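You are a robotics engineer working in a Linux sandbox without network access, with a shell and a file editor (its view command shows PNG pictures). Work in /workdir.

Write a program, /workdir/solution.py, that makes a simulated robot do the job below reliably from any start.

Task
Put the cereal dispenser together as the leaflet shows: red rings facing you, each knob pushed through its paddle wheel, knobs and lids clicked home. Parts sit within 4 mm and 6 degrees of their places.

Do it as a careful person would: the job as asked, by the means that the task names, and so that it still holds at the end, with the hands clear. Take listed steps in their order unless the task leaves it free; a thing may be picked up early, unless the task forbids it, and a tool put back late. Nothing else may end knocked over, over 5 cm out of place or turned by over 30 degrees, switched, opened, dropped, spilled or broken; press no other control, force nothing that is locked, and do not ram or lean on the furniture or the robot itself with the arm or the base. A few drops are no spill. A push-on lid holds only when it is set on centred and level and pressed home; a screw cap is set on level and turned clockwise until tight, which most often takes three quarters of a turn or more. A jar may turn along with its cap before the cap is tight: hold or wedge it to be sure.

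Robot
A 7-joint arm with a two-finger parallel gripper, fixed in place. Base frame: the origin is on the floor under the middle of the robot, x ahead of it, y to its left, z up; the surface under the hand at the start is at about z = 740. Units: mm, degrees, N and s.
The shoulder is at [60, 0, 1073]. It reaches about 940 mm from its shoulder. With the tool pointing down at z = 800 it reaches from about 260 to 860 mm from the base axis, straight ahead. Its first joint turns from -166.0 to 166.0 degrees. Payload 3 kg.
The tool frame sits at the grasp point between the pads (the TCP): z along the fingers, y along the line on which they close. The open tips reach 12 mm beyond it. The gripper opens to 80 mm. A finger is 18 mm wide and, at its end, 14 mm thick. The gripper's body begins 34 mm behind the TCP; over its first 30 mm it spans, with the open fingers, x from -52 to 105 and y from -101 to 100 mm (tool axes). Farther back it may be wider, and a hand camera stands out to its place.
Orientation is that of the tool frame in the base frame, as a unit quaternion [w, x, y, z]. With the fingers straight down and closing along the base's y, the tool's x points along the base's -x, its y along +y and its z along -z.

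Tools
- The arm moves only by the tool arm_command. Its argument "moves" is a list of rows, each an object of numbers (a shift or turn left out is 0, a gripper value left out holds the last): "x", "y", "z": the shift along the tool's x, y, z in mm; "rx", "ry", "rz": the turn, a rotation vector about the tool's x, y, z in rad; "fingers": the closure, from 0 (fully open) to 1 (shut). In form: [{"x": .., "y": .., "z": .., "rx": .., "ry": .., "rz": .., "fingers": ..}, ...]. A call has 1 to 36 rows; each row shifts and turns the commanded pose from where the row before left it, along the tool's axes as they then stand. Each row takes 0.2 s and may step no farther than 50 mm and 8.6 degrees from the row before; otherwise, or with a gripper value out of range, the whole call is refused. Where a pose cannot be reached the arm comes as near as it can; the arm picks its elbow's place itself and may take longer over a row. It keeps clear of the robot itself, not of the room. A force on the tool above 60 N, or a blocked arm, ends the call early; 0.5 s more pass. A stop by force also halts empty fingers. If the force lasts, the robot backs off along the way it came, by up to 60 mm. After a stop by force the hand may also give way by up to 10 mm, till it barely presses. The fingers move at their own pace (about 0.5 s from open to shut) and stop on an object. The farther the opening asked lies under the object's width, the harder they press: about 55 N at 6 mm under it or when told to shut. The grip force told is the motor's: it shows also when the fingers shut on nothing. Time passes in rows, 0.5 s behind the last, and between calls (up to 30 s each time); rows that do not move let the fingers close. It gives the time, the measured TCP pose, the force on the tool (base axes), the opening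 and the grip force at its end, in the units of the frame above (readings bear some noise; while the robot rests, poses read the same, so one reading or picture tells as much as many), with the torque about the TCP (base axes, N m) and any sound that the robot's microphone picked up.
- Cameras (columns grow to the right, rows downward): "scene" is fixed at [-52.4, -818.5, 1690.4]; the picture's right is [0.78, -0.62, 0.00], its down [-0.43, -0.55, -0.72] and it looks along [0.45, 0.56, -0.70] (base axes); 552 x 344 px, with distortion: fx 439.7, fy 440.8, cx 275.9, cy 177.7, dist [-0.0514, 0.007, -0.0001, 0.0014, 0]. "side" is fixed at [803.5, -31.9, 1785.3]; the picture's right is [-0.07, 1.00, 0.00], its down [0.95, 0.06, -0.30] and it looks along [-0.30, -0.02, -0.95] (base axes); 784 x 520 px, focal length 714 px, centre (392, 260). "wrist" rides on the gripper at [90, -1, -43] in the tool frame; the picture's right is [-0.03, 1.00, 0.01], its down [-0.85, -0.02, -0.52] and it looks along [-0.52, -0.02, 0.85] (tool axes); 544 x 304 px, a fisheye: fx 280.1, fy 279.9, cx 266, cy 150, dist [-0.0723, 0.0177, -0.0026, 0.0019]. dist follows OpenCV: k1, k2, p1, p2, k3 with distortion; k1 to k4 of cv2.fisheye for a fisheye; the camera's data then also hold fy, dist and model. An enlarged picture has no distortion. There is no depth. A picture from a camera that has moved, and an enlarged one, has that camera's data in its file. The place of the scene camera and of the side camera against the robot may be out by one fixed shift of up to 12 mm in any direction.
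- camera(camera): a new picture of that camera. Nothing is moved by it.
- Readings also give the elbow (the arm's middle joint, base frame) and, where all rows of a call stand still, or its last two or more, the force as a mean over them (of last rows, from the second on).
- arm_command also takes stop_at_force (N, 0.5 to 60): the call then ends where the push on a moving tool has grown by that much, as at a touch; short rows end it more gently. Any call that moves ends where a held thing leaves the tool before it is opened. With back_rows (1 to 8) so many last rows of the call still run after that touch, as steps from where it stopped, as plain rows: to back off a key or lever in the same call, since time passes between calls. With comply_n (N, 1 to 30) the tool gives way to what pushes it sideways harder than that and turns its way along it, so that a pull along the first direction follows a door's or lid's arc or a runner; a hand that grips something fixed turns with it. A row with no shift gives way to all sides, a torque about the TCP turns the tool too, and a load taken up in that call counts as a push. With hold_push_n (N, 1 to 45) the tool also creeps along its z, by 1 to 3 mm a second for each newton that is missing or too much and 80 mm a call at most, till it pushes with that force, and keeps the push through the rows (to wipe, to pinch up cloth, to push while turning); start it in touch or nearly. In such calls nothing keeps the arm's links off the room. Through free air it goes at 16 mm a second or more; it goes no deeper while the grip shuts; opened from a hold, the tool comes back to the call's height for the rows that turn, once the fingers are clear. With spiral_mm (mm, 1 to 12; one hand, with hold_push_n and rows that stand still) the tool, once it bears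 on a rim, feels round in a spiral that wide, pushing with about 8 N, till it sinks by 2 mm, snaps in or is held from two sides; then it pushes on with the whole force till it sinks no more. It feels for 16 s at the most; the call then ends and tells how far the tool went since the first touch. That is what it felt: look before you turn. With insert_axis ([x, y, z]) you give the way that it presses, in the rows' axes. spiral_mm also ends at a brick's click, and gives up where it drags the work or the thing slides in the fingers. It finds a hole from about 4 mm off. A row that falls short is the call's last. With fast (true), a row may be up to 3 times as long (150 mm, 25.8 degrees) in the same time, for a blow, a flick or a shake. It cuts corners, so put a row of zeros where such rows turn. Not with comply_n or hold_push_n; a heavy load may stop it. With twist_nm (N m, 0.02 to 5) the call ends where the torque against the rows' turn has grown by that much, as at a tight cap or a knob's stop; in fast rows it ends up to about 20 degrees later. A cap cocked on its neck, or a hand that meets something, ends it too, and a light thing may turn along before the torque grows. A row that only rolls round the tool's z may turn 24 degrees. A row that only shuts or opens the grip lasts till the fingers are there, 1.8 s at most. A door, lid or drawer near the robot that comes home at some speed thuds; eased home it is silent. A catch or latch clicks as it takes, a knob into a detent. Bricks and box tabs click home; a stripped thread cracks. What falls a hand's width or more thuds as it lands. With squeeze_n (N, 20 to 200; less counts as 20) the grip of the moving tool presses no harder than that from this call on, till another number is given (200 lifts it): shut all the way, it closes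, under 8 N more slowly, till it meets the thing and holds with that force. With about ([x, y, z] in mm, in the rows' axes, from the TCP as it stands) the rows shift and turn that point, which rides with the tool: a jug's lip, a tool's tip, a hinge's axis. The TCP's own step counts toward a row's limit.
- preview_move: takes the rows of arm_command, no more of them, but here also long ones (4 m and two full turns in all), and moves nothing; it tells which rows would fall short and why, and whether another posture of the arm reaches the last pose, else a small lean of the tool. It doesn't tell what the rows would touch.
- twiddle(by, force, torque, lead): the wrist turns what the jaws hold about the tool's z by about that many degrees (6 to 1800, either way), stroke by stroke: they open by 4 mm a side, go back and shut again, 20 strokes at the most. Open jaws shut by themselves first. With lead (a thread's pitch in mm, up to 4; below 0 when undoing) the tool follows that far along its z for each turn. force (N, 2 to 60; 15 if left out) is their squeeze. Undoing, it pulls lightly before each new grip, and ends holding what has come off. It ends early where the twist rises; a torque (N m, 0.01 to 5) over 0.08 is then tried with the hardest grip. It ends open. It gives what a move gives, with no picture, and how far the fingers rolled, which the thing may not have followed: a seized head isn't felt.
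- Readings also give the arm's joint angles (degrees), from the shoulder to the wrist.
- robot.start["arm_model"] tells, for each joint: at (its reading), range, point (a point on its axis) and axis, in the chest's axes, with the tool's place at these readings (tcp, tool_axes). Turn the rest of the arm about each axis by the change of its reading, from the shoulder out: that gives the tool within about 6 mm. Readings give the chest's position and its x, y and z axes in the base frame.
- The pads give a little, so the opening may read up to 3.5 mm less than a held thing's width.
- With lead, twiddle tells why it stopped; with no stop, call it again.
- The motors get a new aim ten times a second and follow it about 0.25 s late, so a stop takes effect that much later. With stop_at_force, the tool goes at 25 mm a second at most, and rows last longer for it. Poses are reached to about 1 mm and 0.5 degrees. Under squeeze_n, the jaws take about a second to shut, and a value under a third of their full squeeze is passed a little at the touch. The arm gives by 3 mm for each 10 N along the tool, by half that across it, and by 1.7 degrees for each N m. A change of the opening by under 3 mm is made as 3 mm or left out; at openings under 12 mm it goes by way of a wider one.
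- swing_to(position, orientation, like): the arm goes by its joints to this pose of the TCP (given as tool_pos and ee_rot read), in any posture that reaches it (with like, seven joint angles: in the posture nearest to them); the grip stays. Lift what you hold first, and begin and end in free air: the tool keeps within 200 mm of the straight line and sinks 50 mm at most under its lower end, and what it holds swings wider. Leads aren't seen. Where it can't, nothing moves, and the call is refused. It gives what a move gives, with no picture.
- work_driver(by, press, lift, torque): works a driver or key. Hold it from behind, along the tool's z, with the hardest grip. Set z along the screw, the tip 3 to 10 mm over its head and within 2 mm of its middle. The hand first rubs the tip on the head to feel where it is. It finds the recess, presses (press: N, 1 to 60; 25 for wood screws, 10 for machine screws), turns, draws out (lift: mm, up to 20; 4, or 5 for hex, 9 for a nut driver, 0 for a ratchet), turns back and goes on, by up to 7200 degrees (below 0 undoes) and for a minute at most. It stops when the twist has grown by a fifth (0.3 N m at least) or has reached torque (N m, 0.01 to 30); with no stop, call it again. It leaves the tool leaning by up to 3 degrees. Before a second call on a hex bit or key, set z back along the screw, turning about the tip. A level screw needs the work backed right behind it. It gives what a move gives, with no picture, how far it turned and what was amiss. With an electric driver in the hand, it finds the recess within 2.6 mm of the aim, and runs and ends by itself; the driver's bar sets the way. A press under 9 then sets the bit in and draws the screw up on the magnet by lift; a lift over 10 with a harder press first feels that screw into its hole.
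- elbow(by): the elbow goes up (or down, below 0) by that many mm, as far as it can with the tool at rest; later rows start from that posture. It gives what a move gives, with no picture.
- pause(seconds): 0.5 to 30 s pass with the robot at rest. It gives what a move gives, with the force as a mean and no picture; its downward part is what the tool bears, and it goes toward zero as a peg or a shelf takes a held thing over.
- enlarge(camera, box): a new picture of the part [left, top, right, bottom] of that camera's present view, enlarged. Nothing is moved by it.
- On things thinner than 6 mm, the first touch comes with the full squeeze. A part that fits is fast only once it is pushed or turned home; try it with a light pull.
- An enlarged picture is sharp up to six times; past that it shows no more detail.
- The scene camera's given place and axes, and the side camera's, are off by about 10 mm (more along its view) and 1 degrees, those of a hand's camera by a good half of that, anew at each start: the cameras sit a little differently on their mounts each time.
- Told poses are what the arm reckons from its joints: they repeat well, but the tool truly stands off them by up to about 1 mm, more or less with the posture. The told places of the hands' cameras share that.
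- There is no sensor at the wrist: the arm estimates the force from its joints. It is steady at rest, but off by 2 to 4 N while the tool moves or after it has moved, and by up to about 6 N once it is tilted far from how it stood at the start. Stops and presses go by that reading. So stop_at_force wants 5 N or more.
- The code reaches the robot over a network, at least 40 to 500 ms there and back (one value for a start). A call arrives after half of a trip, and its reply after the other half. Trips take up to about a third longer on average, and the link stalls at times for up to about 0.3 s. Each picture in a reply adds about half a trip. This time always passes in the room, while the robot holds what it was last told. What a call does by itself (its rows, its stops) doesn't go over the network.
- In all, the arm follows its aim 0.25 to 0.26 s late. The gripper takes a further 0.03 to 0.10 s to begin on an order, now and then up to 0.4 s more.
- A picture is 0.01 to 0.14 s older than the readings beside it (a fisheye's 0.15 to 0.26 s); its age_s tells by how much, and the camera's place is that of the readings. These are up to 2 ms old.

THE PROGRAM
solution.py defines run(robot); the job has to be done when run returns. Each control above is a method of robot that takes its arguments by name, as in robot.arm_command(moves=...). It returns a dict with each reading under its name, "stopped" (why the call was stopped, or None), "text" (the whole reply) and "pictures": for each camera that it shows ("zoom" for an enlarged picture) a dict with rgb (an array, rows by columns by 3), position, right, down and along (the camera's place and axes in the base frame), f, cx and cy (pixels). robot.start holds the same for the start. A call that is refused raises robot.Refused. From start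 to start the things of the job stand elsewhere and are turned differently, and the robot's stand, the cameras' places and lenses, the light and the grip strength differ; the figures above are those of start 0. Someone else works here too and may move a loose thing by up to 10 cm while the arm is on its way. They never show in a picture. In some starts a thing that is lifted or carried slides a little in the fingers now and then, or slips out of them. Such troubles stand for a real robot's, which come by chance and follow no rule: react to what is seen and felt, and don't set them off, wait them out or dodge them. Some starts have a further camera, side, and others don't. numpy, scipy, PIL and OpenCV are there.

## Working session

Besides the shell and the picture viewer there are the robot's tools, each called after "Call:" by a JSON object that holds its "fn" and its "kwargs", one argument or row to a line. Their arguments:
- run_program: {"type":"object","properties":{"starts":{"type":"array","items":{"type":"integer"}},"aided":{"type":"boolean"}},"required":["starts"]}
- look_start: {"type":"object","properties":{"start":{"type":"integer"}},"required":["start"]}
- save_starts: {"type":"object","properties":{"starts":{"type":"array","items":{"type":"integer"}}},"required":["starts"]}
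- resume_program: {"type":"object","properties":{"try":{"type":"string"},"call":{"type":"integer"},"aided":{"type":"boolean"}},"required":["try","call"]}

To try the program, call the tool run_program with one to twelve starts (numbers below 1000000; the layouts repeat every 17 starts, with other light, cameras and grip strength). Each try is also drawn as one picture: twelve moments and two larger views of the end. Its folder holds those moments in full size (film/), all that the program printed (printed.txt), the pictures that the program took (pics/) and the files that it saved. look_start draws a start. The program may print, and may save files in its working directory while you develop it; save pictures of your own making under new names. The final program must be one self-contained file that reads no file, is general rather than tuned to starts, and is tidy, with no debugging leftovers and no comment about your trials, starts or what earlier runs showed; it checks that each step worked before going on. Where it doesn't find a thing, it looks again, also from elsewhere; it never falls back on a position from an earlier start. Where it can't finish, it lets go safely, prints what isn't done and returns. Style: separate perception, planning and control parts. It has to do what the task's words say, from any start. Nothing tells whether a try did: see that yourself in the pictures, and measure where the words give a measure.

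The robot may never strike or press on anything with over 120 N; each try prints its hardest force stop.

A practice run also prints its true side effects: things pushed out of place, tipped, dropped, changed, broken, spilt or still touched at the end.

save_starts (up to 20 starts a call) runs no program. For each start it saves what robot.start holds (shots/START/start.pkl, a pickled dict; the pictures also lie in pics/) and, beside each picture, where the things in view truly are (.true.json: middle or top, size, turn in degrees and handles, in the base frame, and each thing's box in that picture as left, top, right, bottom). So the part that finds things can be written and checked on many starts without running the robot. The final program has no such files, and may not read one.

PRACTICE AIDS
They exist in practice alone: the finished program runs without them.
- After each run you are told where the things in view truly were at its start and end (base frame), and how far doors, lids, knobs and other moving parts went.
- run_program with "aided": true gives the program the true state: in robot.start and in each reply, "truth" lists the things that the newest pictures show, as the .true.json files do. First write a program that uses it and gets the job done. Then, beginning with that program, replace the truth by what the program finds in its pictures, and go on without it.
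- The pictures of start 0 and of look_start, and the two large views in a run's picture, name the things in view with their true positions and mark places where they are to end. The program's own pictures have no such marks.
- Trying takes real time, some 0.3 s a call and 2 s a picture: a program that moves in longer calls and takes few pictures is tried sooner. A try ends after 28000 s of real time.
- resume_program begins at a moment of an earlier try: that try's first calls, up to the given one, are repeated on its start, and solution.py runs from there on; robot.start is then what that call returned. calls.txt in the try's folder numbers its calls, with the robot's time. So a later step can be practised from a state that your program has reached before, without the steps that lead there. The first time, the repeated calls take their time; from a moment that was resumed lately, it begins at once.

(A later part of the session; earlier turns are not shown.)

```bash
cd /workdir && cat src/i_planner.py
```

```text
SURVEY_HEIGHT = 410  # of the camera over the table; the hand then passes over everything on it
BACK = shift(z=-40)  # from a grip to where the fingers are clear of the part
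HOVER = 45  # from that much higher still, the part is in the middle of the picture


@dataclass(eq=False)
class Grip:
    tool: np.ndarray  # the tool's pose in the part's frame
    width: float  # of the part between the pads
    opening: float  # of the fingers before and after
    drop: float  # how far over its seat the part is let go, where the fingers cannot follow it


@dataclass
class Stroke:
    """A push with the fingertips."""
    tools: list  # the poses through which the tool goes
    opening: float
    outcome: np.ndarray  # about where the part will then lie
    drag: np.ndarray = None  # the way along which the tips then draw the part that they bear on


def grips(kind, scale, for_fitting):
    """The ways to hold a part. There are more of them for only moving it about the table or turning it over."""
    def grip(spot, yaw, pitch, width, drop=0.0, play=11.0):
        return Grip(hand(scale * np.array(spot), yaw, pitch), scale * width, min(80, scale * width + play), drop)

    others = []
    if kind is STAND:  # by the bridge between its holes
        fitting = [grip((6, 0, 108), yaw, 0, 75) for yaw in (0, 180)]
    elif kind is TRAY:  # by a side wall, short of the shelf, and so low that its weight does not pry the pads apart
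        ways = [grip((x, y, (15.8 + abs(pitch) / 11) / scale), 0, pitch, 2.7, play=20)
                for (x, pitch), y in product(((-28, 10), (-38, 0), (-40, -8), (0, -30)), (-98.6, 98.6))]
        fitting, others = ways[:6], ways[6:]
    elif kind is CHUTE:  # across two walls
        fitting = [grip((0, 0, 49), 0, pitch, 56) for pitch in (0, 18, -18, 34, -36)]
        others = [grip((side * x, 0, z), 0, side * pitch, 56) for side in (-1, 1)
                  for x, z, pitch in ((-12, 48, 30), (-12, 48, 60), (-12, 40, 90), (-16, 28, 118), (-16, 26, 152))]
        others.append(grip((0, 0, 25), 0, 180, 56))
    elif kind is WHEEL:  # by its two ends, or by the rim of one
        fitting = [grip((0, 0, 21), 90, 0, 46, drop=6)]
        fitting += [grip((x, 0, 1), 0, pitch, 45, drop=26 + abs(pitch) / 6)
                    for x, pitch in ((-19, 0), (-19, 18), (-19, 32), (19, -25))]
        others = [grip((-19, 0, 0), 0, pitch, 45) for pitch in (65, 90)]
    elif kind is KNOB:  # by the wing's ends, with the camera over the shaft
        height = 13.8 / scale - 7.8  # the tips must not graze the table as they shut
        fitting = [grip((2, 0, height), 180, 0, 41.5)]
        others = [grip((x, 0, height + abs(pitch) / 10), yaw, pitch, width) for (x, width), (yaw, pitch) in
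                  product(((2, 41.5), (33, 7.9)), ((0, 0), (0, -15), (0, -30), (180, 0)))]
    elif kind is HOPPER:  # by a wall, toward the corner over which the hand leans; else by its neck or skirt
        fitting = [grip((np.clip(-0.45 * pitch, -14, 14), y, min(125, 117 + abs(pitch) / 3)), 0, pitch, 2.9, play=14)
                   for y, pitch in product((-41.4, 41.4), (0, 13, -13, 24, -24, 35, -35, 45, -45))]
        others = [grip((-20 * side, 0, 15 + pitch / 10), 0, side * pitch, 53)
                  for side, pitch in product((-1, 1), (65, 90, 115))]
        others += [grip((x, 0, 4), 0, pitch, 64.4) for x, pitch in ((0, 180), (-20, 140), (20, -125))]
        others += [grip((-21, y, 130), 0, 43, 2.9, play=14) for y in (-41.4, 41.4)]
    else:  # a lid, by its handle
        fitting = [grip((0, 0, 27 + abs(pitch) / 12), yaw, pitch, 22.4)
                   for yaw, pitch in product((0, 45), (0, 18, -20, -32))]
    return fitting if for_fitting else [replace(way, drop=0) for way in fitting] + others


def awkwardness(tool, joints):
    """How far the hand is from hanging straight down with its camera toward the robot, and the arm from plain."""
    yaw = wrap(bearing(tool[:3, 1]) - 90 - bearing(tool[:3, 3]))
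    return (180 - lean(tool)) / 15 + abs(yaw) / 90 + (abs(joints[2]) + abs(joints[4])) / 20


def strain(place):
    """How far a place on the table is from where the arm works with ease."""
    reach = norm(place[:2, 3])
    return abs(reach - 520) / 3 + 2 * max(420 - reach, 0)


def cheapest(rated):
    """Of some plans, each with its cost before it, the best one that can be done; or None."""
    cost, plan = min(rated, key=itemgetter(0), default=(np.inf, None))
    return plan if cost < np.inf else None


class Planner:
    """Chooses grips, viewpoints and routes that the arm reaches and that keep clear of the work."""

    def __init__(self, reading, scene, vision):
        self.kinematics, self.scene, self.vision = Kinematics(reading), scene, vision
        self.tried = []  # tool poses that were used before, so that a second attempt differs from the first
        self.barred = []  # tool poses that the arm turned out not to reach
        self.body = np.concatenate([lattice(low, high, 16) for low, high in (
            ((-26, -102, -110), (26, 102, -34)), ((-52, -45, -110), (33, 45, -34)), ((-32, -75, -110), (32, 75, -34)))])
        self.camera = np.r_[lattice((-18, -24, -30), (20, 24, 14), 16), lattice((-55, -20, -90), (20, 20, -30), 25)]

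    def arm_balls(self, joints):
        """The tool's pose, and the middles and radii of balls that cover the hand, its camera and the forearm."""
        tool = self.kinematics.forward(joints)[0]
        middles, radii = self.kinematics.forearm(joints)
        points = carry(tool, np.r_[self.body, self.camera + self.vision.mount[:3, 3]])
        return tool, np.r_[points, middles], np.r_[np.zeros(len(points)), radii]

    def room(self, joints, opening, part, in_hand=None):
        """The least distance from the arm and its load to the work. The fingers are free to touch the part."""
        tool, middles, radii = self.arm_balls(joints)
        if in_hand is not None:
            load = self.scene.bulk(part.kind, tool @ in_hand)
            middles, radii = np.r_[middles, load], np.r_[radii, np.zeros(len(load))]
        fingers = [carry(tool @ place, FINGER_BULK.triangles[:, 0]) for place in finger_places(opening)]
        return min(self.scene.distance(np.concatenate(fingers), part).min(),
                   (np.minimum(self.scene.distance(middles, part), middles[:, 2] - self.scene.table) - radii).min())

    def wall_room(self, joints):
        _, middles, radii = self.arm_balls(joints)
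        return (self.scene.wall_gap(middles) - radii).min()

    def above(self, tool, height):
        """The pose that much higher and its joint angles, drawn toward the middle of the arm's reach if need be."""
        outward = unit(tool[:3, 3] * (1, 1, 0)) * np.sign(550 - norm(tool[:2, 3]))
        for drawn in (0, 25, 50, 90, 140):
            raised = pose(height * UP + min(drawn, height) * outward) @ tool
            joints = self.kinematics.posture(raised)
            if joints is not None and self.wall_room(joints) > 3:
                return raised, joints
        return None, None

    def cost(self, tool, opening, part):
        """What speaks against coming to this pose and leaving it again; infinite if that cannot be done."""
        if lean(tool) < 114 or abs(tool[2, 1]) > 0.42 or any(max(gap(tool, other)) < 12 for other in self.barred):
            return np.inf
        joints = self.kinematics.posture(tool)
        if joints is None or abs(joints[2]) > 25:
            return np.inf
        room = min(self.room(joints, opening, part), self.wall_room(joints) - 4)
        ways = map(self.kinematics.posture, (shift(z=HOVER) @ tool, tool @ BACK))
        if room < 1 or any(way is None or self.room(way, opening, part) < 1 for way in ways):
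            return np.inf
        middles, radii = self.kinematics.forearm(joints)
        wander = 3 * (abs(joints[2]) - 6)  # an elbow that stands aside drifts farther in straight moves
        if (self.scene.distance(middles, part) - radii).min() < wander or self.above(tool @ BACK, HOVER)[0] is None:
            return np.inf
        overhang = self.scene.overhang(self.arm_balls(joints)[1]).max()
        repeats = sum(max(gap(tool, other)) < 8 for other in self.tried)
        return awkwardness(tool, joints) + max(0, 16 - room) / 3 + max(0, overhang - 30) / 30 + 2 * repeats

    def takings(self, parts, for_fitting):
        """The ways to take up one of some like parts: the cost, the part, the grip and the spin that it is under."""
        kind = parts[0].kind
        ways = [(self.cost(part.pose @ spun @ grip.tool, grip.opening, part), part, grip, spun)
                for part, grip, spun in product(parts, grips(kind, self.scene.scale, for_fitting), kind.spins)]
        return [way for way in ways if way[0] < np.inf]

    def plan(self, takings, goal, spins_after):
        """Which part to take to the goal, by which grip, and how it is then turned there; or None."""
        plans, giving = [], {}
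        for taking, part, grip, spun in takings:
            for spin in spins_after(spun):
                key = part, grip, id(spin)
                if key not in giving:
                    tool = shift(z=grip.drop) @ goal @ spin @ grip.tool
                    giving[key] = self.cost(tool, grip.opening, part) + grip.drop / 8
                plans.append((taking + giving[key], (part, replace(grip, tool=spun @ grip.tool), spin @ inv(spun))))
        return cheapest(plans)

    def plan_fitting(self, parts, seat):
        """A plan for one of some like parts. A chute has to stand, so that its ring is known, and keeps its front."""
        kind, takings = parts[0].kind, self.takings(parts, True)
        if kind is CHUTE:
            return self.plan([way for way in takings if lean(way[1].pose) < 45], seat, lambda spun: [spun])
        return self.plan(takings, seat, lambda _: [spin for spin in kind.spins if lean(spin) < 1])

    def moves(self, part, lies, count):
        """Plans, each with its goal, for putting the part down in these lies at so many of the best free spots."""
        def demerit(spot):
            room = scene.distance(spot[None, :3, 3], part)[0]
            return strain(spot) - min(room, 140) - 1.5 * min(scene.depth(spot), 150)

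        def free_goals(lie, spot):
            yaws = [*(bearing(spot[:, 3]) - 25 - np.arange(0, lie.symmetry, 45)), heading(spot)]
            goals = [scene.laid(lie, spot[:, 3], yaw) for yaw in yaws if lie.steady]
            return [goal for goal in goals if scene.room_for(part, goal) > margin]

        scene, takings = self.scene, self.takings([part], False) if lies else []
        margin = 8 if part.kind is TRAY else 25
        for lie in lies:
            free = filter(None, (free_goals(lie, spot) for spot in sorted(scene.spots, key=demerit)))
            for goal in chain(*islice(free, count)):
                if plan := self.plan(takings, goal, lambda _: part.kind.spins):
                    yield plan, goal

    def plan_making_room(self, wanted, seat):
        """A move that sets a fallen part up, or frees a hemmed-in one: it or a neighbour goes where another was."""
        def lies_from(part, as_it_is):
            return part.kind.lies[:part.kind.lies.index(scene.lie_of(part)[0]) + as_it_is]

        scene, fallback = self.scene, None
        gaps = {part: scene.distance_to(part, scene.bulk(wanted.kind, wanted.pose)).min() - (part is wanted)
                for part in scene.parts if part.side is None}
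        for part in sorted((part for part in gaps if gaps[part] < 120), key=gaps.get):
            for plan, goal in self.moves(part, lies_from(part, True), 6):
                if not fallback and scene.room_for(part, goal) > gaps[part] + 25 and gaps[part] < 60:
                    fallback = plan, goal
                origin, part.pose = part.pose, goal
                helps = self.plan_fitting([wanted], seat) or any(self.moves(wanted, lies_from(wanted, False), 2))
                part.pose = origin
                if helps:
                    return plan, goal
        return fallback

    def plan_tipping(self, lid):
        """A stroke for a lid that lies on its handle, where it is too wide to grip; or None.

        A tilted lid is lifted over its low edge. Without room for that it is pressed level, from where it can be
        dragged away or pressed down at a better edge.
        """
        def pressing(frame, *path):
            ways = [Stroke([frame @ hand((x * scene.scale, 0, z * scene.scale + 13), yaw) for x, z in path],
                           0, lid.pose) for yaw in range(0, 360, 90)]
            return cheapest((self.cost(way.tools[-1], 0, lid), way) for way in ways)

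        scene, (lie, lying) = self.scene, self.scene.lie_of(lid)
        tilted = lie is LID.lies[1]
        levelling = pressing(lying, (-20, 62), (-20, 34)) if tilted else None
        rated = [(30, levelling)]
        for yaw, pitch in product((0, 180, 90, -90), (50, 42, 34)):
            floor = upright(lying[:3, 3], heading(lying) + yaw)
            hinge = floor @ shift(28.3 * scene.scale)
            tips = [carry(turn("y", angle), (-radius * scene.scale, 0, 0))
                    for angle, radius in np.linspace((22, 69), (112, 79), 9)]
            lift = Stroke([hinge @ hand(tip, 180, -pitch) @ shift(-9, 0, -11) for tip in tips], 0,
                          hinge @ shift(55 * scene.scale))
            stroke = pressing(floor, (28, 42), (55, 17)) if not tilted else levelling if yaw else lift
            if stroke and scene.room_for(lid, lift.outcome) > 3:
                cost = max(self.cost(lift.tools[end], 0, lid) for end in (0, -1)) + (50 - pitch) / 3
                rated.append((cost + scene.off_spots(lift.outcome) / 20 + 5 * (stroke is not lift), stroke))
        return cheapest(rated)

    def plan_toppling(self, knob):
        """A stroke that lays a knob flat, which stands on its wing, toward the side with more room; or None."""
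        scene, rated = self.scene, []
        for side, yaw in product((1, -1), range(0, 360, 90)):
            floor = upright((*knob.pose[:2, 3], scene.table), bearing(side * knob.pose[:3, 2]))
            tools = [floor @ hand((x, 0, scene.top(knob) - scene.table - 5), yaw) for x in (-30, 18)]
            outcome = floor @ shift(8, 0, 8) @ turn("y", 90) @ inv(floor) @ knob.pose
            cost = max(self.cost(tool, 0, knob) for tool in tools) - min(scene.room_for(knob, outcome), 60) / 4
            rated.append((cost + strain(outcome) / 8, Stroke(tools, 0, outcome)))
        return cheapest(rated)

    def plan_dragging(self, part):
        """A stroke that bears on a low part, which cannot be gripped where it lies, and draws it into the open."""
        def demerit(drag):
            place = pose(drag) @ part.pose
            if any(scene.room_for(part, pose(share * drag) @ part.pose) <= 0 for share in (0.4, 0.7, 1)):
                return np.inf
            return (strain(place) - min(scene.room_for(part, place), 140) + scene.off_spots(place) / 2) / 8

        scene, rated = self.scene, []
        middle, top = scene.middle(part), scene.top(part)
        drags = sorted(((demerit(drag), drag) for drag in circle(90, 0, 16)), key=itemgetter(0))[:3]
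        for yaw, pitch in product(range(0, 360, 30), (0, 15, -15)) if top < scene.table + 100 else ():
            tools = [hand((*middle[:2], z), yaw, pitch) for z in (top + 20, max(scene.table + 14, middle[2] + 5))]
            if (cost := self.cost(tools[1], 0, part)) < np.inf:
                rated += [(worth + max(cost, self.cost(pose(drag) @ tools[1], 0, part)),
                           Stroke(tools, 0, pose(drag) @ part.pose, drag)) for worth, drag in drags]
        return cheapest(rated)

    def is_free(self, tool, opening):
        joints = self.kinematics.posture(tool)
        if joints is None or self.wall_room(joints) < 25:
            return False
        return self.room(joints, opening, self.scene.held, self.scene.in_hand) > 25

    def viewpoint(self, point, yaw, slant, height):
        """A pose with the camera at that height over the table, looking at the point along yaw and slanted."""
        mount, outward = self.vision.mount, bearing(point)
        tilt = np.degrees(np.arctan2(-mount[0, 2], mount[2, 2]))
        easy_slant = np.degrees(np.arctan2(norm(point[:2]) - 420, height))
        for easing, rise in product(np.linspace(0, 1, 9), (0, 60, 120)):
            tool = hand((0, 0, 0), yaw + easing * wrap(outward - yaw), slant + easing * (easy_slant - slant) - tilt)
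            camera = tool @ mount
            distance = (point[2] - self.scene.table - height - rise) / camera[2, 2]
            tool[:3, 3] = point - carry(camera, (0, 0, distance))
            if norm((tool @ mount)[:2, 3]) > 295 and self.is_free(tool, 80):
                return tool
        return None

    def view_past_load(self, target, tool, opening):
        """A pose from which the held part hides little of the target, with a free level way to above the given one."""
        scene, mount, rated = self.scene, self.vision.mount, []
        blockers = [(FINGER_BULK, inv(mount) @ place) for place in finger_places(opening)]
        blockers.append((scene.held.kind.shape, scene.sized(inv(mount) @ scene.in_hand)))
        for offset in product(range(-140, 141, 35), range(-140, 141, 35), (55, 95, 135)):
            seen = scene.sized(inv(pose(offset) @ tool @ mount) @ target.pose)
            share = Sight(self.vision.whole, target.kind.shape, None, blockers).share_in_view(seen)
            rated.append((share - (norm(offset) / 260) ** 2, pose(offset) @ tool))
        for _, view in sorted(rated, key=itemgetter(0), reverse=True):
            ends = [self.kinematics.posture(end) for end in (view, shift(z=view[2, 3] - tool[2, 3]) @ tool)]
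            if ends[1] is not None and self.is_free(view, opening) and self.room_between(*ends, opening) > 10:
                return view
        raise Setback(f"the {target.kind.name} cannot be seen from anywhere")

    def inboard(self, tool, joints):
        """The pose and joint angles, drawn so far from the wall that the hand can swing and turn."""
        lacking = 200 - self.scene.wall_gap(tool[:3, 3])
        drawn = pose(-lacking * self.scene.wall[:3, 1]) @ tool
        posture = self.kinematics.posture(drawn) if lacking > 0 else None
        return (tool, joints) if posture is None else (drawn, posture)

    def room_between(self, one, other, opening):
        """The least distance to the work on the way from one posture to the other."""
        return min(self.room(joints, opening, self.scene.held, self.scene.in_hand) for joints in sweep(one, other, 3))

    def can_swing(self, one, other, opening, margin):
        return (min(map(self.wall_room, sweep(one, other, 3))) > margin - 7
                and self.room_between(one, other, opening) > margin)

    def unwinding(self, tool, joints, opening):
        """A higher pose and its plain posture, to which an arm with its elbow wound aside can swing; or None."""
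        margin = min(16, self.room(joints, opening, self.scene.held, self.scene.in_hand) - 3)
        for height, yaw in product((60, 130, 200, 280), (0, 35, -35, 70, -70, 120, -120, 180)):
            raised, posture = self.above(upright(tool[:3, 3], yaw) @ pose(axes=tool[:3, :3]), height)
            if raised is not None and abs(posture[2]) < 8 and self.can_swing(joints, posture, opening, max(margin, 2)):
                return raised, posture
        return None

    def climb(self, tool, joints, height, opening):
        """The pose that much higher and its joint angles. If there is room, a load goes in from the table's edge."""
        inward = np.clip(170 - self.scene.depth(tool), 0, height) * self.scene.wall[:3, 0]
        for share in (1, 0.5) if self.scene.held and norm(inward) > 10 else ():
            raised, posture = self.above(pose(share * inward) @ tool, height)
            if raised is not None and self.can_swing(joints, posture, opening, 22):
                return raised, posture
        return self.above(tool, height)

    def route(self, start, joints, target, opening):
        """Four poses with their joint angles: above the start, before and after the swing, and above the target."""
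        for height in min(start[2, 3], target[2, 3]) + np.arange(0, 480, 30):
            rise = height - start[2, 3]
            first = self.climb(start, joints, rise, opening) if rise > 1 else (start, joints)
            last = self.above(target, max(0, height - target[2, 3]))
            if first[0] is None or last[0] is None:
                continue
            before, after = self.inboard(*first), self.inboard(*last)
            if (self.can_swing(before[1], after[1], opening, 22)
                    and self.room_between(first[1], before[1], opening) > 22
                    and self.room_between(after[1], last[1], opening) > 22):
                return first, before, after, last
        raise Setback("there is no free way for the arm")
```

```bash
cd /workdir && cat src/f_search.py src/g_vision.py
```

```text
CELL = 3.0  # the size of a pixel in a plan of the table


def slopes_of(image, signed):
    """An image's slopes as complex numbers; unsigned ones have their angle doubled, so that opposites agree."""
    slopes = (cv2.Sobel(image, -1, 1, 0) + 1j * cv2.Sobel(image, -1, 0, 1)) / 8
    return slopes if signed else slopes ** 2 / (np.abs(slopes) + 1e-9)


def channels(numbers):
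    return np.dstack([numbers.real, numbers.imag]).astype(np.float32)


def plan_edges(views, kind, grid):
    """The directions of the edges in the kind's tint that the views agree on, over a level grid of points."""
    total, weights = 0, 1e-9
    for picture, camera in views:
        points = carry(inv(camera), grid)
        slopes = slopes_of(picture.tones(picture.project(points), 0.7) @ (kind.tint or BRIGHT), kind.tint)
        steepness = np.abs(unit(grid - camera[:3, 3])[..., 2])
        weight = cv2.erode(picture.shows(points).astype(np.uint8), np.ones((3, 3))) * steepness ** 6
        total = total + weight * slopes / np.hypot(np.abs(slopes), 0.04)
        weights = weights + weight
    return channels(total / weights)


def plan_template(kind, lie, scale, yaw):
    """The directions of the edges in the plan of a part that lies that way."""
    half = int(scale * max(np.hypot(middle + x, y) for middle, x, y, _ in lie.plan) / CELL) + 4
    image = np.zeros((2 * half + 1,) * 2)
    for middle, half_x, half_y, sign in lie.plan:
        corners = carry(turn("z", yaw) @ shift(middle), oblong(half_x, half_y, 0))[:, :2] * scale / CELL + half
        image += sign * cv2.fillConvexPoly(np.zeros_like(image), np.rint(corners * 16).astype(np.int32), 1, shift=4)
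    slopes = slopes_of(cv2.GaussianBlur(image, (0, 0), 0.6 + half / 40), kind.tint)
    return channels(slopes / np.abs(slopes).sum())


def plan_matches(views, kind, lie, scene, count):
    """The poses on the table at which the lie's plan matches the views best, each with its score."""
    xs, ys = np.arange(120, 1080, CELL), np.arange(-660, 840, CELL)
    grid = np.stack(np.meshgrid(xs, ys, scene.table + scene.scale * lie.plan_height), -1)[:, :, 0]
    edges = plan_edges(views, kind, grid)
    yaws = np.arange(0, lie.symmetry, 6.0)
    templates = [plan_template(kind, lie, scene.scale, yaw) for yaw in yaws]
    scores = np.array([sum(cv2.filter2D(edges[..., axis], -1, template[..., axis], borderType=cv2.BORDER_CONSTANT)
                           for axis in (0, 1)) for template in templates])
    best, matches = scores.max(0) * scene.may_hold(kind, grid), []
    for _ in range(count):
        row, column = np.unravel_index(best.argmax(), best.shape)
        matches.append((best[row, column], scene.laid(lie, grid[row, column], yaws[scores[:, row, column].argmax()])))
        cv2.circle(best, (int(column), int(row)), 7, -1, -1)
    return matches


def outline_contrast(picture, shape, place, offsets, grain):
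    """How clear the edges under a shape's outline are, for each shift of its pose in the camera's frame."""
    points, directions = shape.outline(inv(place)[:3, 3], 3 * grain)
    points, along = carry(place, points), unit(directions @ place[:3, :3].T)
    moved = points + offsets[:, None]
    blur = np.ceil(0.3 * grain * picture.focal / norm(place[:3, 3]))

    def contrast(way):
        one, other = (picture.tones(picture.project(moved + side * way), blur) for side in (grain, -grain))
        return np.sum((one - other) ** 2, axis=-1)

    across = contrast(unit(np.cross(points, along)))
    return np.mean(picture.shows(moved) * across / (across + 4 * contrast(along) + 0.004), axis=1)


def outline_matches(views, kind, lies, scene, spot):
    """The poses about a spot, in these lies, at which the kind's outline matches the views, the best first."""
    grain = np.ptp(kind.bulk, axis=0).max() / 22
    offsets = 1.5 * grain * np.array(list(product(range(-8, 9), range(-8, 9), [0])))
    views = sorted(views, key=lambda view: -unit(carry(inv(view[1]), spot))[2])[:3]
    rated = []
    for lie in lies:
        for yaw in range(0, lie.symmetry, 10):
            place = scene.laid(lie, spot, yaw)
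            scores = sum(outline_contrast(picture, kind.shape, scene.sized(inv(camera) @ place),
                                          offsets @ camera[:3, :3], grain) for picture, camera in views)
            rated.append((scores.max(), scene.laid(lie, spot + offsets[scores.argmax()], yaw)))
    return [place for _, place in sorted(rated, key=itemgetter(0), reverse=True)]


def guesses(views, kind, scene, fallen):
    """Rough poses of things that may be parts of that kind, as laid out or also fallen, each with a weight."""
    lies = kind.lies if fallen else kind.lies[:1]
    if not lies[0].plan:
        tiles = np.array(list(product(range(250, 1100, 140), range(-600, 850, 140), [scene.table + 70])))
        for spot in tiles[(scene.overhang(tiles) < 200) & (scene.wall_gap(tiles) > -30)]:
            yield 1.0, outline_matches(views, kind, lies, scene, spot)[0]
        return
    for lie in lies:
        for score, place in plan_matches(views, kind, lie, scene, 5 if lies[1:] else 8):
            middle = scene.middle(Part(kind, place))
            yield score, outline_matches(views, kind, lies, scene, middle)[0] if fallen else place


def table_end(views, middle):
    """A frame on the table's left end, with y pointing off the table: the clearest long line left of the middle."""
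    offsets, rated = np.arange(330, 900, CELL), []
    for yaw in np.arange(-30, 30.1, 0.75):
        grid = carry(upright(middle, yaw), np.stack(np.meshgrid(np.linspace(-260, 200, 40), offsets, 0), -1)[:, :, 0])
        scores = 0
        for picture, camera in views:
            points = carry(inv(camera), grid)
            tones, shown = picture.tones(picture.project(points), 0.7), picture.shows(points)
            steps = (tones[4:] - tones[:-4]) * (shown[4:] & shown[:-4])[..., None]
            scores = scores + norm(np.median(steps, axis=1), axis=1)
        rated.append((scores.max(), upright(middle, yaw) @ shift(y=offsets[2 + scores.argmax()])))
    return max(rated, key=itemgetter(0))[1]


# How far a fit may move a part: along x, y, z and about x, y, z.
ROUGH = (6, 6, 0, 0, 0, 6)
LEANING = (5, 5, 6, 7, 7, 5)
FINE = (2, 2, 0.7, 0, 0, 2)
SEATED = (2, 2, 3, 2, 2, 2)
GRIPPED = (3, 0.6, 3, 0.7, 4, 0.7)  # in the tool's frame: a part slides and swivels between the pads
TWIRLED = (3, 0.6, 3, 2, 4, 6)  # a lid also spins about its round handle


class Vision:
    """Takes pictures with the wrist camera and lays the parts' shapes on them."""

    def __init__(self, robot, arm, scene):
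        self.robot, self.arm, self.scene = robot, arm, scene
        self.whole = Picture(robot.start["pictures"]["wrist"])
        self.told_mount = inv(arm.pose) @ self.whole.told
        self.mount = self.told_mount  # the camera's pose in the tool's frame

    def snap(self, points=None, mask_fingers=True):
        """A whole picture, or one that is enlarged about some points."""
        self.arm.rest()
        if points is None:
            picture = Picture(self.robot.camera(camera="wrist")["pictures"]["wrist"])
        else:
            box = self.whole.box_about(carry(inv(self.arm.pose @ self.mount), points))
            picture = Picture(self.robot.enlarge(camera="wrist", box=box)["pictures"]["zoom"], self.whole)
        picture.tool = picture.told @ inv(self.told_mount)
        picture.fingers = finger_places(self.arm.opening)
        for place in picture.fingers if mask_fingers else []:
            picture.cover(FINGER_BULK, inv(self.mount) @ place)
        return picture

    def snap_part(self, part, wider=1.0):
        self.arm.rest()
        if self.scene.held:
            self.scene.held.pose = self.arm.pose @ self.scene.in_hand
        middle = self.scene.middle(part)
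        return self.snap(middle + wider * (self.scene.bulk(part.kind, part.pose) - middle))

    def snap_fingers(self):
        tips = [carry(self.arm.pose @ place, FINGER.triangles[:, 0]) for place in finger_places(self.arm.opening)]
        return self.snap(np.concatenate(tips), mask_fingers=False)

    def views(self, pictures):
        return [(picture, picture.tool @ self.mount) for picture in pictures]

    def calibrate(self, stand, pictures, of_fingers):
        """Finds the camera's place on the hand together with the stand's pose, its front, and the kit's size."""
        def improve(state, pictures, of_fingers, share):
            _, place, scale, mount = state

            def of_stand(tool, values):
                return inv(tool @ mount @ nudge(values[5:])) @ place @ upright(values[:3], values[3]) @ np.diag(
                    [scale + values[4]] * 3 + [1])

            def of_finger(finger, values):
                return inv(mount @ nudge(values[5:])) @ finger

            sights = [Sight(picture, STAND.shape, partial(of_stand, picture.tool), []) for picture in pictures]
            sights += [Sight(picture, FINGER, partial(of_finger, finger), [])
                       for picture in of_fingers for finger in picture.fingers]
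            values, support = fit(sights, share * np.array([6, 6, 5, 2, 0.04, 4, 4, 5, 0.5, 0.5, 0.5]))
            return support, place @ upright(values[:3], values[3]), scale + values[4], mount @ nudge(values[5:])

        close = [picture for picture in pictures if picture.whole]
        states = [(0, stand.pose @ turn("z", yaw), self.scene.scale, self.mount) for yaw in (0, 180)]
        for _ in range(3):
            states = [improve(state, close, [], 1.0) for state in states]
        state = max(states, key=itemgetter(0))
        for fingers in ([], of_fingers):
            state = improve(state, pictures, fingers, 0.4)
        if state[0] > STAND.clear:
            _, stand.pose, self.scene.scale, self.mount = state
            self.scene.table = stand.pose[2, 3]
        return state[0] > STAND.clear

    def measure(self, part, pictures, spread, frame=None):
        """The support and the pose of the best fit near the part's pose; the spread is meant in the frame."""
        frame = pose(self.scene.middle(part)) if frame is None else frame

        def place(seen_frame, member, values):
            return seen_frame @ nudge(values) @ self.scene.sized(inv(frame) @ member.pose)

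        sights = [Sight(picture, member.kind.shape, partial(place, inv(camera) @ frame, member),
                        self.scene.in_the_way(member, camera))
                  for (picture, camera), member in product(self.views(pictures), self.scene.group(part))]
        values, support = fit(sights, spread)
        return support, frame @ nudge(values) @ inv(frame) @ part.pose

    def track(self, part, spread):
        """Looks at a part and corrects its pose. Tells whether it is there."""
        support, found = self.measure(part, [self.snap_part(part)], spread)
        faint = part.side or not part.kind.tint  # the hand shades a fitted part, and a mirror's edges may fade
        seen = support > part.kind.clear * (0.7 if faint else 1)
        if seen:
            self.scene.move(part, found)
        return seen

    def share_in_view(self, part, place, pictures):
        """How much of the part's outline, at that pose, the best of the pictures shows."""
        return max(Sight(picture, part.kind.shape, None, self.scene.in_the_way(part, camera)).share_in_view(
            self.scene.sized(inv(camera) @ place)) for picture, camera in self.views(pictures))

    def track_held(self):
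        """Looks how the held part sits in the fingers, between which it may have slid. Tells whether it saw that."""
        def merit(fitted):
            """A fit counts for less if it rests on fewer edges, or is shifted across the pads, which leave no play."""
            support, place = fitted
            across = abs((inv(picture.tool) @ place @ inv(scene.in_hand))[1, 3])
            lost = in_view / max(self.share_in_view(part, place, [picture]), 0.01)
            return support / max(1, lost / 1.15) - 0.25 * max(0, across - 0.7)

        scene, part = self.scene, self.scene.held
        picture, fits, spread = self.snap_part(part), [], TWIRLED if part.kind is LID else GRIPPED
        in_view = self.share_in_view(part, part.pose, [picture])
        support, found = self.measure(part, [picture], np.multiply(GRIPPED, (0.3, 1, 0.3, 1, 0.2, 1)), picture.tool)
        for slide, swivel in product((0, 5, 10, 15), (0, -9, 9)):
            part.pose = shift(z=-slide) @ picture.tool @ turn("y", swivel) @ scene.in_hand
            fits.append(self.measure(part, [picture], spread, picture.tool))
        part.pose = max(fits, key=merit)[1]
        slid = self.measure(part, [picture], spread, picture.tool)
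        sunk = picture.tool[2, 3] - (slid[1] @ inv(found) @ picture.tool)[2, 3] > 2
        if merit(slid) > merit((support, found)) + (0.08 if sunk else 0.22) or support <= part.kind.clear:
            support, found = slid
        if support > part.kind.clear:
            scene.in_hand = inv(picture.tool) @ found
        part.pose = picture.tool @ scene.in_hand
        return support > part.kind.clear

    def track_stand(self, stand):
        """Finds the stand again, with what is fitted to it, even if it was pushed aside. Tells whether it did."""
        whole, before, fits = self.snap(), stand.pose, []
        for _, place in [(0, before), *plan_matches(self.views([whole]), STAND, STAND.lies[0], self.scene, 3)]:
            yaw = heading(before) + wrap(heading(place) - heading(before), 180)
            place = upright((*place[:2, 3], self.scene.table), yaw)
            for _ in range(2):
                self.scene.move(stand, place)
                support, place = self.measure(stand, [whole], ROUGH)
            fits.append((support - min(0.06, sum(gap(before, place)) / 200), place))
        self.scene.move(stand, max(fits, key=itemgetter(0))[1])
        if self.track(stand, (2, 2, 0, 0, 0, 1)):
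            return True
        self.scene.move(stand, before)
        return False

    def is_seated(self, part):
        """Looks whether the part sits where it is meant to. Its distance from the camera is the least certain."""
        picture = self.snap_part(part)
        support, found = self.measure(part, [picture], SEATED)
        middle = self.scene.middle(part)
        offset = carry(found @ inv(part.pose), middle) - middle
        view = unit(middle - (picture.tool @ self.mount)[:3, 3])
        distance, angle = norm(offset - 0.5 * (offset @ view) * view), gap(found, part.pose)[1]
        return support > part.kind.clear and distance < 3.5 and angle < 4.5

    def candidates(self, kind, pictures, fallen):
        """Things on the table that may be parts of that kind, as laid out or also fallen; the likeliest first."""
        scene, rated, distinct = self.scene, [], []
        for weight, place in guesses(self.views(pictures), kind, scene, fallen):
            support, place = self.measure(Part(kind, place), pictures, ROUGH)
            rated.append((weight * support * scene.can_be(Part(kind, place)), Part(kind, place)))
        for _, part in sorted(rated, key=itemgetter(0), reverse=True):
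            middle = scene.middle(part)
            if scene.may_hold(kind, middle) and all(norm(middle - scene.middle(other)) > 20 for other in distinct):
                distinct.append(part)
        return distinct

    def identify(self, part, pictures):
        """Finds how a loose part lies, level or leaning on something. Tells whether it is such a part at all."""
        scene, kind, views, fits = self.scene, part.kind, self.views(pictures), []
        matches = outline_matches(views, kind, kind.lies, scene, scene.middle(part))[:4]
        if scene.middle(part)[2] > scene.table + 100:  # on the dispenser it may lie across a rim
            matches += [shift(z=20) @ part.pose @ turn("y", tilt) for tilt in (0, 20, -20, 38, -38)]
        for guess, doubt in [(part.pose, 0.04), *((match, 0) for match in matches)]:
            part.pose = guess
            for spread, handicap in ((ROUGH, doubt), (FINE, doubt), (LEANING, 0.1), (LEANING, 0.1)):
                support, part.pose = self.measure(part, pictures, spread)
                possible = (scene.can_be(part) and self.share_in_view(part, part.pose, pictures) > 0.25
                            and not self.lacks_handle(part, views))
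                fits.append((support * possible - handicap, part.pose))
        support, part.pose = max(fits, key=itemgetter(0))
        return support > kind.clear and (not kind.tint or any(
            picture.stands_out(kind.shape, scene.sized(inv(camera) @ part.pose), kind.tint) > 0.17
            for picture, camera in views))

    def lacks_handle(self, part, views):
        """Whether the pose has a lid's shiny handle on top although no view shows it there."""
        spots = carry(self.scene.sized(part.pose), [circle(6, 34), circle(34, 14)])
        tones = (np.median(picture.tones(picture.project(carry(inv(camera), spots)), 0.7) @ BRIGHT, axis=1)
                 for picture, camera in views)
        return part.kind is LID and lean(part.pose) < 90 and all(handle - plate < 0.22 for handle, plate in tones)

    def face_ring(self, chute, pictures):
        """Turns the chute's frame so that its front is the side with the red ring, or the only side not seen bare."""
        possible = {0, 90, 180, 270}
        for picture, yaw in ((picture, yaw) for picture in pictures for yaw in range(0, 360, 90)):
            face = inv(picture.tool @ self.mount) @ self.scene.sized(chute.pose @ turn("z", yaw)) @ RING
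            points = carry(face, [circle(8, 0), circle(8, 0) + (-17, 17, 0)])
            if unit(face[:3, 2]) @ unit(face[:3, 3]) < -0.12 and picture.shows(points).all():
                ring, wall = np.median(picture.tones(picture.project(points), 0.7) @ RED, axis=1)
                if ring - wall > 0.2:
                    possible = {yaw}
                    break
                possible.discard(yaw)
        if len(possible) == 1:
            chute.pose = chute.pose @ turn("z", *possible)
        return len(possible) == 1
```

```bash
cd /workdir && cat src/c_parts.py
```

```text
# ======================================================================================================
# The parts, at the kit's nominal size. In each part's frame z is up and x points to the dispenser's back.
# ======================================================================================================

ALONG_X = turn("y", 90)
RING = shift(-28, 0, 47) @ turn("y", -90)
BRIGHT, DARK, PALE, RED, BLUE = (0.33, 0.33, 0.33), (-0.33, -0.33, -0.33), (0, -2.2, 3), (1, -1, 0), (-1, 0, 1)


def stand_shape():
    shape = Shape().loft(pillow(77.5, 125, 0, 16, 5.5)).loft(slab(50, 96, 103, 115, 8.3), shift(18.6))
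    shape.loft(slab(10, 44.5, 16, 103, 2.5), shift(56.5), creases=False)
    for side in (-1, 1):
        shape.loft(pillow(55, 4, 14, 25, 2), shift(-10.5, side * 105.5))
        shape.mark(oblong(18.45, 18.45, 115), shift(2.55, side * 56))
    return shape


def tray_shape():
    """Its walls mirror the table, so only the rim counts."""
    shape = Shape().loft(slab(55, 100, 0, 17.5, 4.5)).without_edges()
    return shape.mark(oblong(54.6, 99.6, 17.5, 4)).mark(oblong(52.8, 97.8, 17.5, 2))


def chute_shape():
    shape = Shape().loft(squares((28, 20), (28, 60))).mark(oblong(23.9, 23.9, 60))
    return shape.loft(squares((16, 0), (18, 2), (18, 20)), creases=False)


def wheel_shape():
    """Its paddles stand at any angle, so only the end discs count."""
    shape = Shape().loft(circles((21, -20), (21, 20)), ALONG_X).without_edges()
    for end in (ALONG_X, inv(ALONG_X)):
        shape.loft(circles((22.45, 20), (22.45, 23)), end).mark(circle(6.4, 23), end)
    return shape


def knob_shape():
    shaft = circles((6, 10.7), (6, 19.1), (3.95, 19.1), (3.95, 65.9), (1.9, 69.5))
    return Shape().loft(pillow(10.75, 20.75, -7.8, 7.8, 3.75)).loft(shaft, ALONG_X)


def hopper_shape():
    profile = squares((32.2, 0), (32.2, 7.5), (26.5, 7.5), (26.5, 38.5), (42.8, 58), (42.8, 135.4))
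    return Shape().loft(profile, creases=False)


def lid_shape():
    plate = [oblong(half, half, z, 2) for half, z in ((44, 8), (44, 11.8), (41.9, 14))]
    shape = Shape().loft(plate, creases=False).loft(squares((37, 0), (39.5, 2.5), (39.5, 8)), creases=False)
    return shape.loft(circles((11.2, 14), (11.2, 32), (10.6, 33.4), (9.2, 34)), creases=False)


def finger_shape():
    """The pad and the tip of the finger on the tool's +y side, with the gripping face at y = 0."""
    return Shape().loft(slab(8, 5, -5.8, 9.5), shift(-0.2, 4.9))


def finger_places(opening):
    return [turn("z", yaw) @ shift(y=opening / 2) for yaw in (0, 180)]


@dataclass(eq=False)
class Lie:
    """A way in which a part rests, and how it then looks from above."""
    place: np.ndarray  # the part's pose in a level frame on the table
    symmetry: int  # it looks the same after this turn about the vertical
    plan_height: float = 0  # the height over the table at which it shows its plan; a clear part shows none
    plan: list = ()  # rectangles: middle along x, half sizes, and 1, or -1 for the opposite tint
    steady: bool = True  # whether it can be put on the bare table that way


@dataclass(eq=False)
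class Kind:
    name: str
    count: int
    shape: Shape
    boxes: list  # lowest and highest corner of each box that the part fills
    spins: list  # the turns after which its shape is the same
    tint: tuple  # weights of red, green and blue in which it stands out from the table; None for a mirror
    lies: list  # first the one in which it is laid out, then those into which it may fall
    clear: float = 0.45  # the least support of a fit that is believed
    host: "Kind" = None  # what it is fitted to
    seat: tuple = (0, 0, 0)  # its origin in the host's frame, on the left side

    def __post_init__(self):
        self.bulk = np.concatenate([lattice(low, high, 20) for low, high in self.boxes])


def spins(about_z=360, about_x=360):
    return [turn("x", roll) @ turn("z", yaw) for roll in range(0, 360, about_x) for yaw in range(0, 360, about_z)]


ON_SIDE, UPSIDE_DOWN = turn("y", 90), turn("y", 180)
STAND = Kind("stand", 1, stand_shape(),
             [((-78, -125, 0), (78, 125, 16)), ((46, -45, 16), (67, 45, 103)), ((-32, -96, 103), (69, 96, 115)),
              ((-66, -110, 16), (45, -101, 25)), ((-66, 101, 16), (45, 110, 25))],
             spins(), BLUE, [Lie(shift(), 360, 9, [(0, 77, 124, 1)])], clear=0.25)
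TRAY = Kind("crumb tray", 1, tray_shape(), [((-55, -100, 0), (55, 100, 18))],
            spins(180), None, [Lie(shift(), 180, 16, [(0, 54, 99, 1)])], clear=0.25, host=STAND, seat=(-10, 0, 16))
CHUTE = Kind("chute", 2, chute_shape(), [((-28, -28, 20), (28, 28, 60)), ((-18, -18, 0), (18, 18, 20))],
             spins(90), BRIGHT,
             [Lie(shift(), 90, 60, [(0, 28.5, 28.5, 1), (0, 23.5, 23.5, -1)]),
              Lie(shift(-35, 0, 14.8) @ turn("y", 61), 360, 48, [(0, 31, 28, 1), (17, 12, 24, -1)], steady=False),
              Lie(shift(-40, 0, 28) @ ON_SIDE, 360, 50, [(0, 20, 28, 1), (-30, 10, 18, 1)]),
              Lie(shift(z=60) @ UPSIDE_DOWN, 90, 40, [(0, 28.5, 28.5, 1)])],
             host=STAND, seat=(2.55, 56, 95))
WHEEL = Kind("paddle wheel", 2, wheel_shape(), [((-23, -22, -15), (23, 22, 15)), ((-23, -15, -22), (23, 15, 22))],
             spins(180, 30), RED,
             [Lie(shift(z=30), 180, 33, [(0, 24, 23, 1)], steady=False),
              Lie(shift(z=22.45), 180, 25, [(0, 24, 23, 1)], steady=False),
              Lie(shift(z=23) @ ON_SIDE, 90, 38, [(0, 22, 22, 1)])],
             host=CHUTE, seat=(0, 0, 47))
KNOB = Kind("wing knob", 2, knob_shape(), [((-11, -21, -8), (11, 21, 8)), ((11, -5, -5), (70, 5, 5))],
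            spins(about_x=180), DARK,
            [Lie(shift(z=7.8), 360, 8, [(0, 11.5, 21.5, 1), (41, 29, 4, -1)]),
             Lie(shift(z=21.9) @ turn("y", 16) @ turn("x", 90), 360, 22, [(0, 14, 8.5, 1)], steady=False),
             Lie(shift(z=10.75) @ turn("y", -90), 180, 11, [(0, 8.5, 21.5, 1)], steady=False)],
            clear=0.4, host=CHUTE, seat=(-47.1, 0, 47))
HOPPER = Kind("hopper", 2, hopper_shape(), [((-43, -43, 45), (43, 43, 135)), ((-32, -32, 0), (32, 32, 45))],
              spins(90), PALE,
              [Lie(shift(), 90), Lie(shift(-96, 0, 42.8) @ ON_SIDE, 360), Lie(shift(z=135.4) @ UPSIDE_DOWN, 90)],
              clear=0.35, host=CHUTE, seat=(0, 0, 52.5))
LID = Kind("lid", 2, lid_shape(), [((-44, -44, 0), (44, 44, 14)), ((-11, -11, 14), (11, 11, 34))],
           spins(90), DARK,
           [Lie(shift(), 90, 10, [(0, 44, 44, 1)]),
            Lie(shift(z=33.9) @ turn("y", 211.7), 360, 28, [(-5, 38.5, 44, 1)], steady=False),
            Lie(shift(z=34) @ UPSIDE_DOWN, 90, 25, [(0, 44, 44, 1)], steady=False)],
           clear=0.38, host=HOPPER, seat=(0, 0, 127.4))
KINDS = (STAND, TRAY, CHUTE, WHEEL, KNOB, HOPPER, LID)  # in the leaflet's order

FINGER = finger_shape()
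FINGER_BULK = Shape().loft([oblong(half_x, half_y, z) + (0, y, 0) for half_x, half_y, y, z in
                            ((12, 12, 16, -40), (11, 11, 16, -22), (10, 8.5, 8, -6), (10, 8, 7.5, 11))])


@dataclass(eq=False)
class Part:
    kind: Kind
    pose: np.ndarray
    side: int = None  # once it belongs to the dispenser: 1 on the left, -1 on the right, 0 in the middle


class Scene:
    """What is known of the work: the table's height, the kit's size and where its parts are."""

    def __init__(self):
        self.table = 740.0
        self.scale = 1.0
        self.parts = []
        self.wall = shift(y=2000)  # a frame on the table's left end, with y pointing into the wall there
        self.spread = np.zeros((1, 3))  # the lines that bound the robot and the kit as it was laid out
        self.spots = []  # level frames on the bare table where parts have lain
        self.held = None
        self.in_hand = None  # the held part's pose in the tool's frame

    def sized(self, matrix):
        return matrix @ np.diag([self.scale] * 3 + [1])

    def bulk(self, kind, place):
        return carry(self.sized(place), kind.bulk)

    def of_kind(self, kind, sides=(None, -1, 0, 1)):
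        return [part for part in self.parts if part.kind is kind and part.side in sides]

    def middle(self, part):
        return self.bulk(part.kind, part.pose).mean(0)

    def top(self, part):
        return self.bulk(part.kind, part.pose)[:, 2].max()

    def lie_of(self, part):
        """The lie that the part is nearest to, and the level frame of that lie."""
        frames = [(lie, part.pose @ spin @ inv(pose(self.scale * lie.place[:3, 3], lie.place[:3, :3])))
                  for lie, spin in product(part.kind.lies, part.kind.spins)]
        return min(frames, key=lambda entry: round(lean(entry[1])))

    def laid(self, lie, spot, yaw):
        """The pose of a part that lies at the spot, on the table or on the stand's foot."""
        low = np.array([[*spot[:2], self.table + 8]])
        on_foot = any(self.distance_to(stand, low)[0] == 0 for stand in self.of_kind(STAND))
        floor = upright((*spot[:2], self.table + 17 * self.scale * on_foot), yaw)
        return floor @ pose(self.scale * lie.place[:3, 3], lie.place[:3, :3])

    def let_fall(self, part):
        """Lowers the part onto what is under it."""
        points = self.bulk(part.kind, part.pose)
        falls = np.linspace(0, points[:, 2].min() - self.table, 100)
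        fall = next((fall for fall in falls if self.distance(points - fall * UP, part).min() == 0), falls[-1])
        part.pose = shift(z=-fall) @ part.pose

    def may_hold(self, kind, points):
        """Where a missing part of that kind can be: near the kit, and not in a loose part or in its like."""
        flat = np.reshape(points, (-1, 3))
        free = [self.distance_to(part, flat) > 8 for part in self.parts
                if part.side is None or part.kind is kind and kind.count > 1]
        return np.all([self.overhang(flat) < 150, self.wall_gap(flat) > 0, *free], axis=0).reshape(points.shape[:-1])

    def can_be(self, part):
        """Whether a loose part's pose is possible: not sunk into the table, nor into the stand unless it goes there."""
        middle = self.middle(part)
        core = middle + 0.8 * (self.bulk(part.kind, part.pose) - middle)
        return (carry(self.sized(part.pose), part.kind.shape.triangles)[..., 2].min() > self.table - 6
                and (part.kind.host is STAND or self.distance_to(self.of_kind(STAND)[0], core).min() > 0))

    def missing(self):
        return [kind for kind in KINDS if len(self.of_kind(kind)) < kind.count]

    def host(self, kind, side):
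        return self.of_kind(kind.host, (0, side))[0]

    def seat(self, kind, side):
        return self.host(kind, side).pose @ pose(self.scale * np.multiply(kind.seat, (1, side, 1)))

    def group(self, part):
        """The parts that move as one with it: the stand takes along what is fitted to it."""
        return [other for other in self.parts if other.side is not None] if part.kind is STAND else [part]

    def move(self, part, place):
        change = place @ inv(part.pose)
        for member in self.group(part):
            member.pose = change @ member.pose

    def wall_gap(self, points):
        return -carry(inv(self.wall), points)[..., 1]

    def depth(self, place):
        """How far a place lies behind the foremost spot, which is close to the table's front edge."""
        return max(((place - spot)[:3, 3] @ self.wall[:3, 0] for spot in self.spots), default=np.inf)

    def note_layout(self):
        for part in self.parts:
            stands_on_table = lean(part.pose) < 1 and part.pose[2, 3] < self.table + 11
            if stands_on_table and part.side is None and part.kind is not WHEEL:
                for spot in (part.pose @ shift(y=y) for y in ((0, -55, 55) if part.kind is TRAY else (0,))):
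                    if self.off_spots(spot) > 30:
                        self.spots.append(spot)
        self.bound([circle(150, 0), *(spot[None, :3, 3] for spot in self.spots),
                    *(self.bulk(part.kind, part.pose) for part in self.parts)])

    def off_spots(self, place):
        return min((norm(spot[:2, 3] - place[:2, 3]) for spot in self.spots), default=np.inf)

    def bound(self, clouds):
        self.spread = ConvexHull(np.concatenate(clouds)[:, :2]).equations

    def overhang(self, points):
        """How far the points reach out beyond the kit, to where the leaflet and other things stand."""
        return (points[:, :2] @ self.spread[:, :2].T + self.spread[:, 2]).max(1)

    def in_the_way(self, part, camera):
        """The shapes that may hide the part from the camera, each with its pose in the camera's frame."""
        eye, middle = camera[:3, 3], self.middle(part)
        line = np.linspace(eye, middle, 12)
        reach = self.scale * np.ptp(part.kind.bulk, axis=0).max()
        return [(other.kind.shape, self.sized(inv(camera) @ other.pose)) for other in self.parts
                if other is not part and self.distance_to(other, line).min() < reach]

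    def distance_to(self, part, points):
        local = carry(inv(part.pose), points)
        boxes = self.scale * np.array(part.kind.boxes)
        return np.min([norm(local - np.clip(local, low, high), axis=1) for low, high in boxes], axis=0)

    def room_for(self, part, place):
        """How far the part, at that pose, would be from the others and from the wall."""
        points = self.bulk(part.kind, place)
        return min(self.distance(points, part).min(), self.wall_gap(points).min())

    def distance(self, points, but=None):
        """Each point's distance from the nearest part."""
        distances = [self.distance_to(part, points) for part in self.parts if part is not but]
        return np.min([np.full(len(points), np.inf), *distances], axis=0)
```

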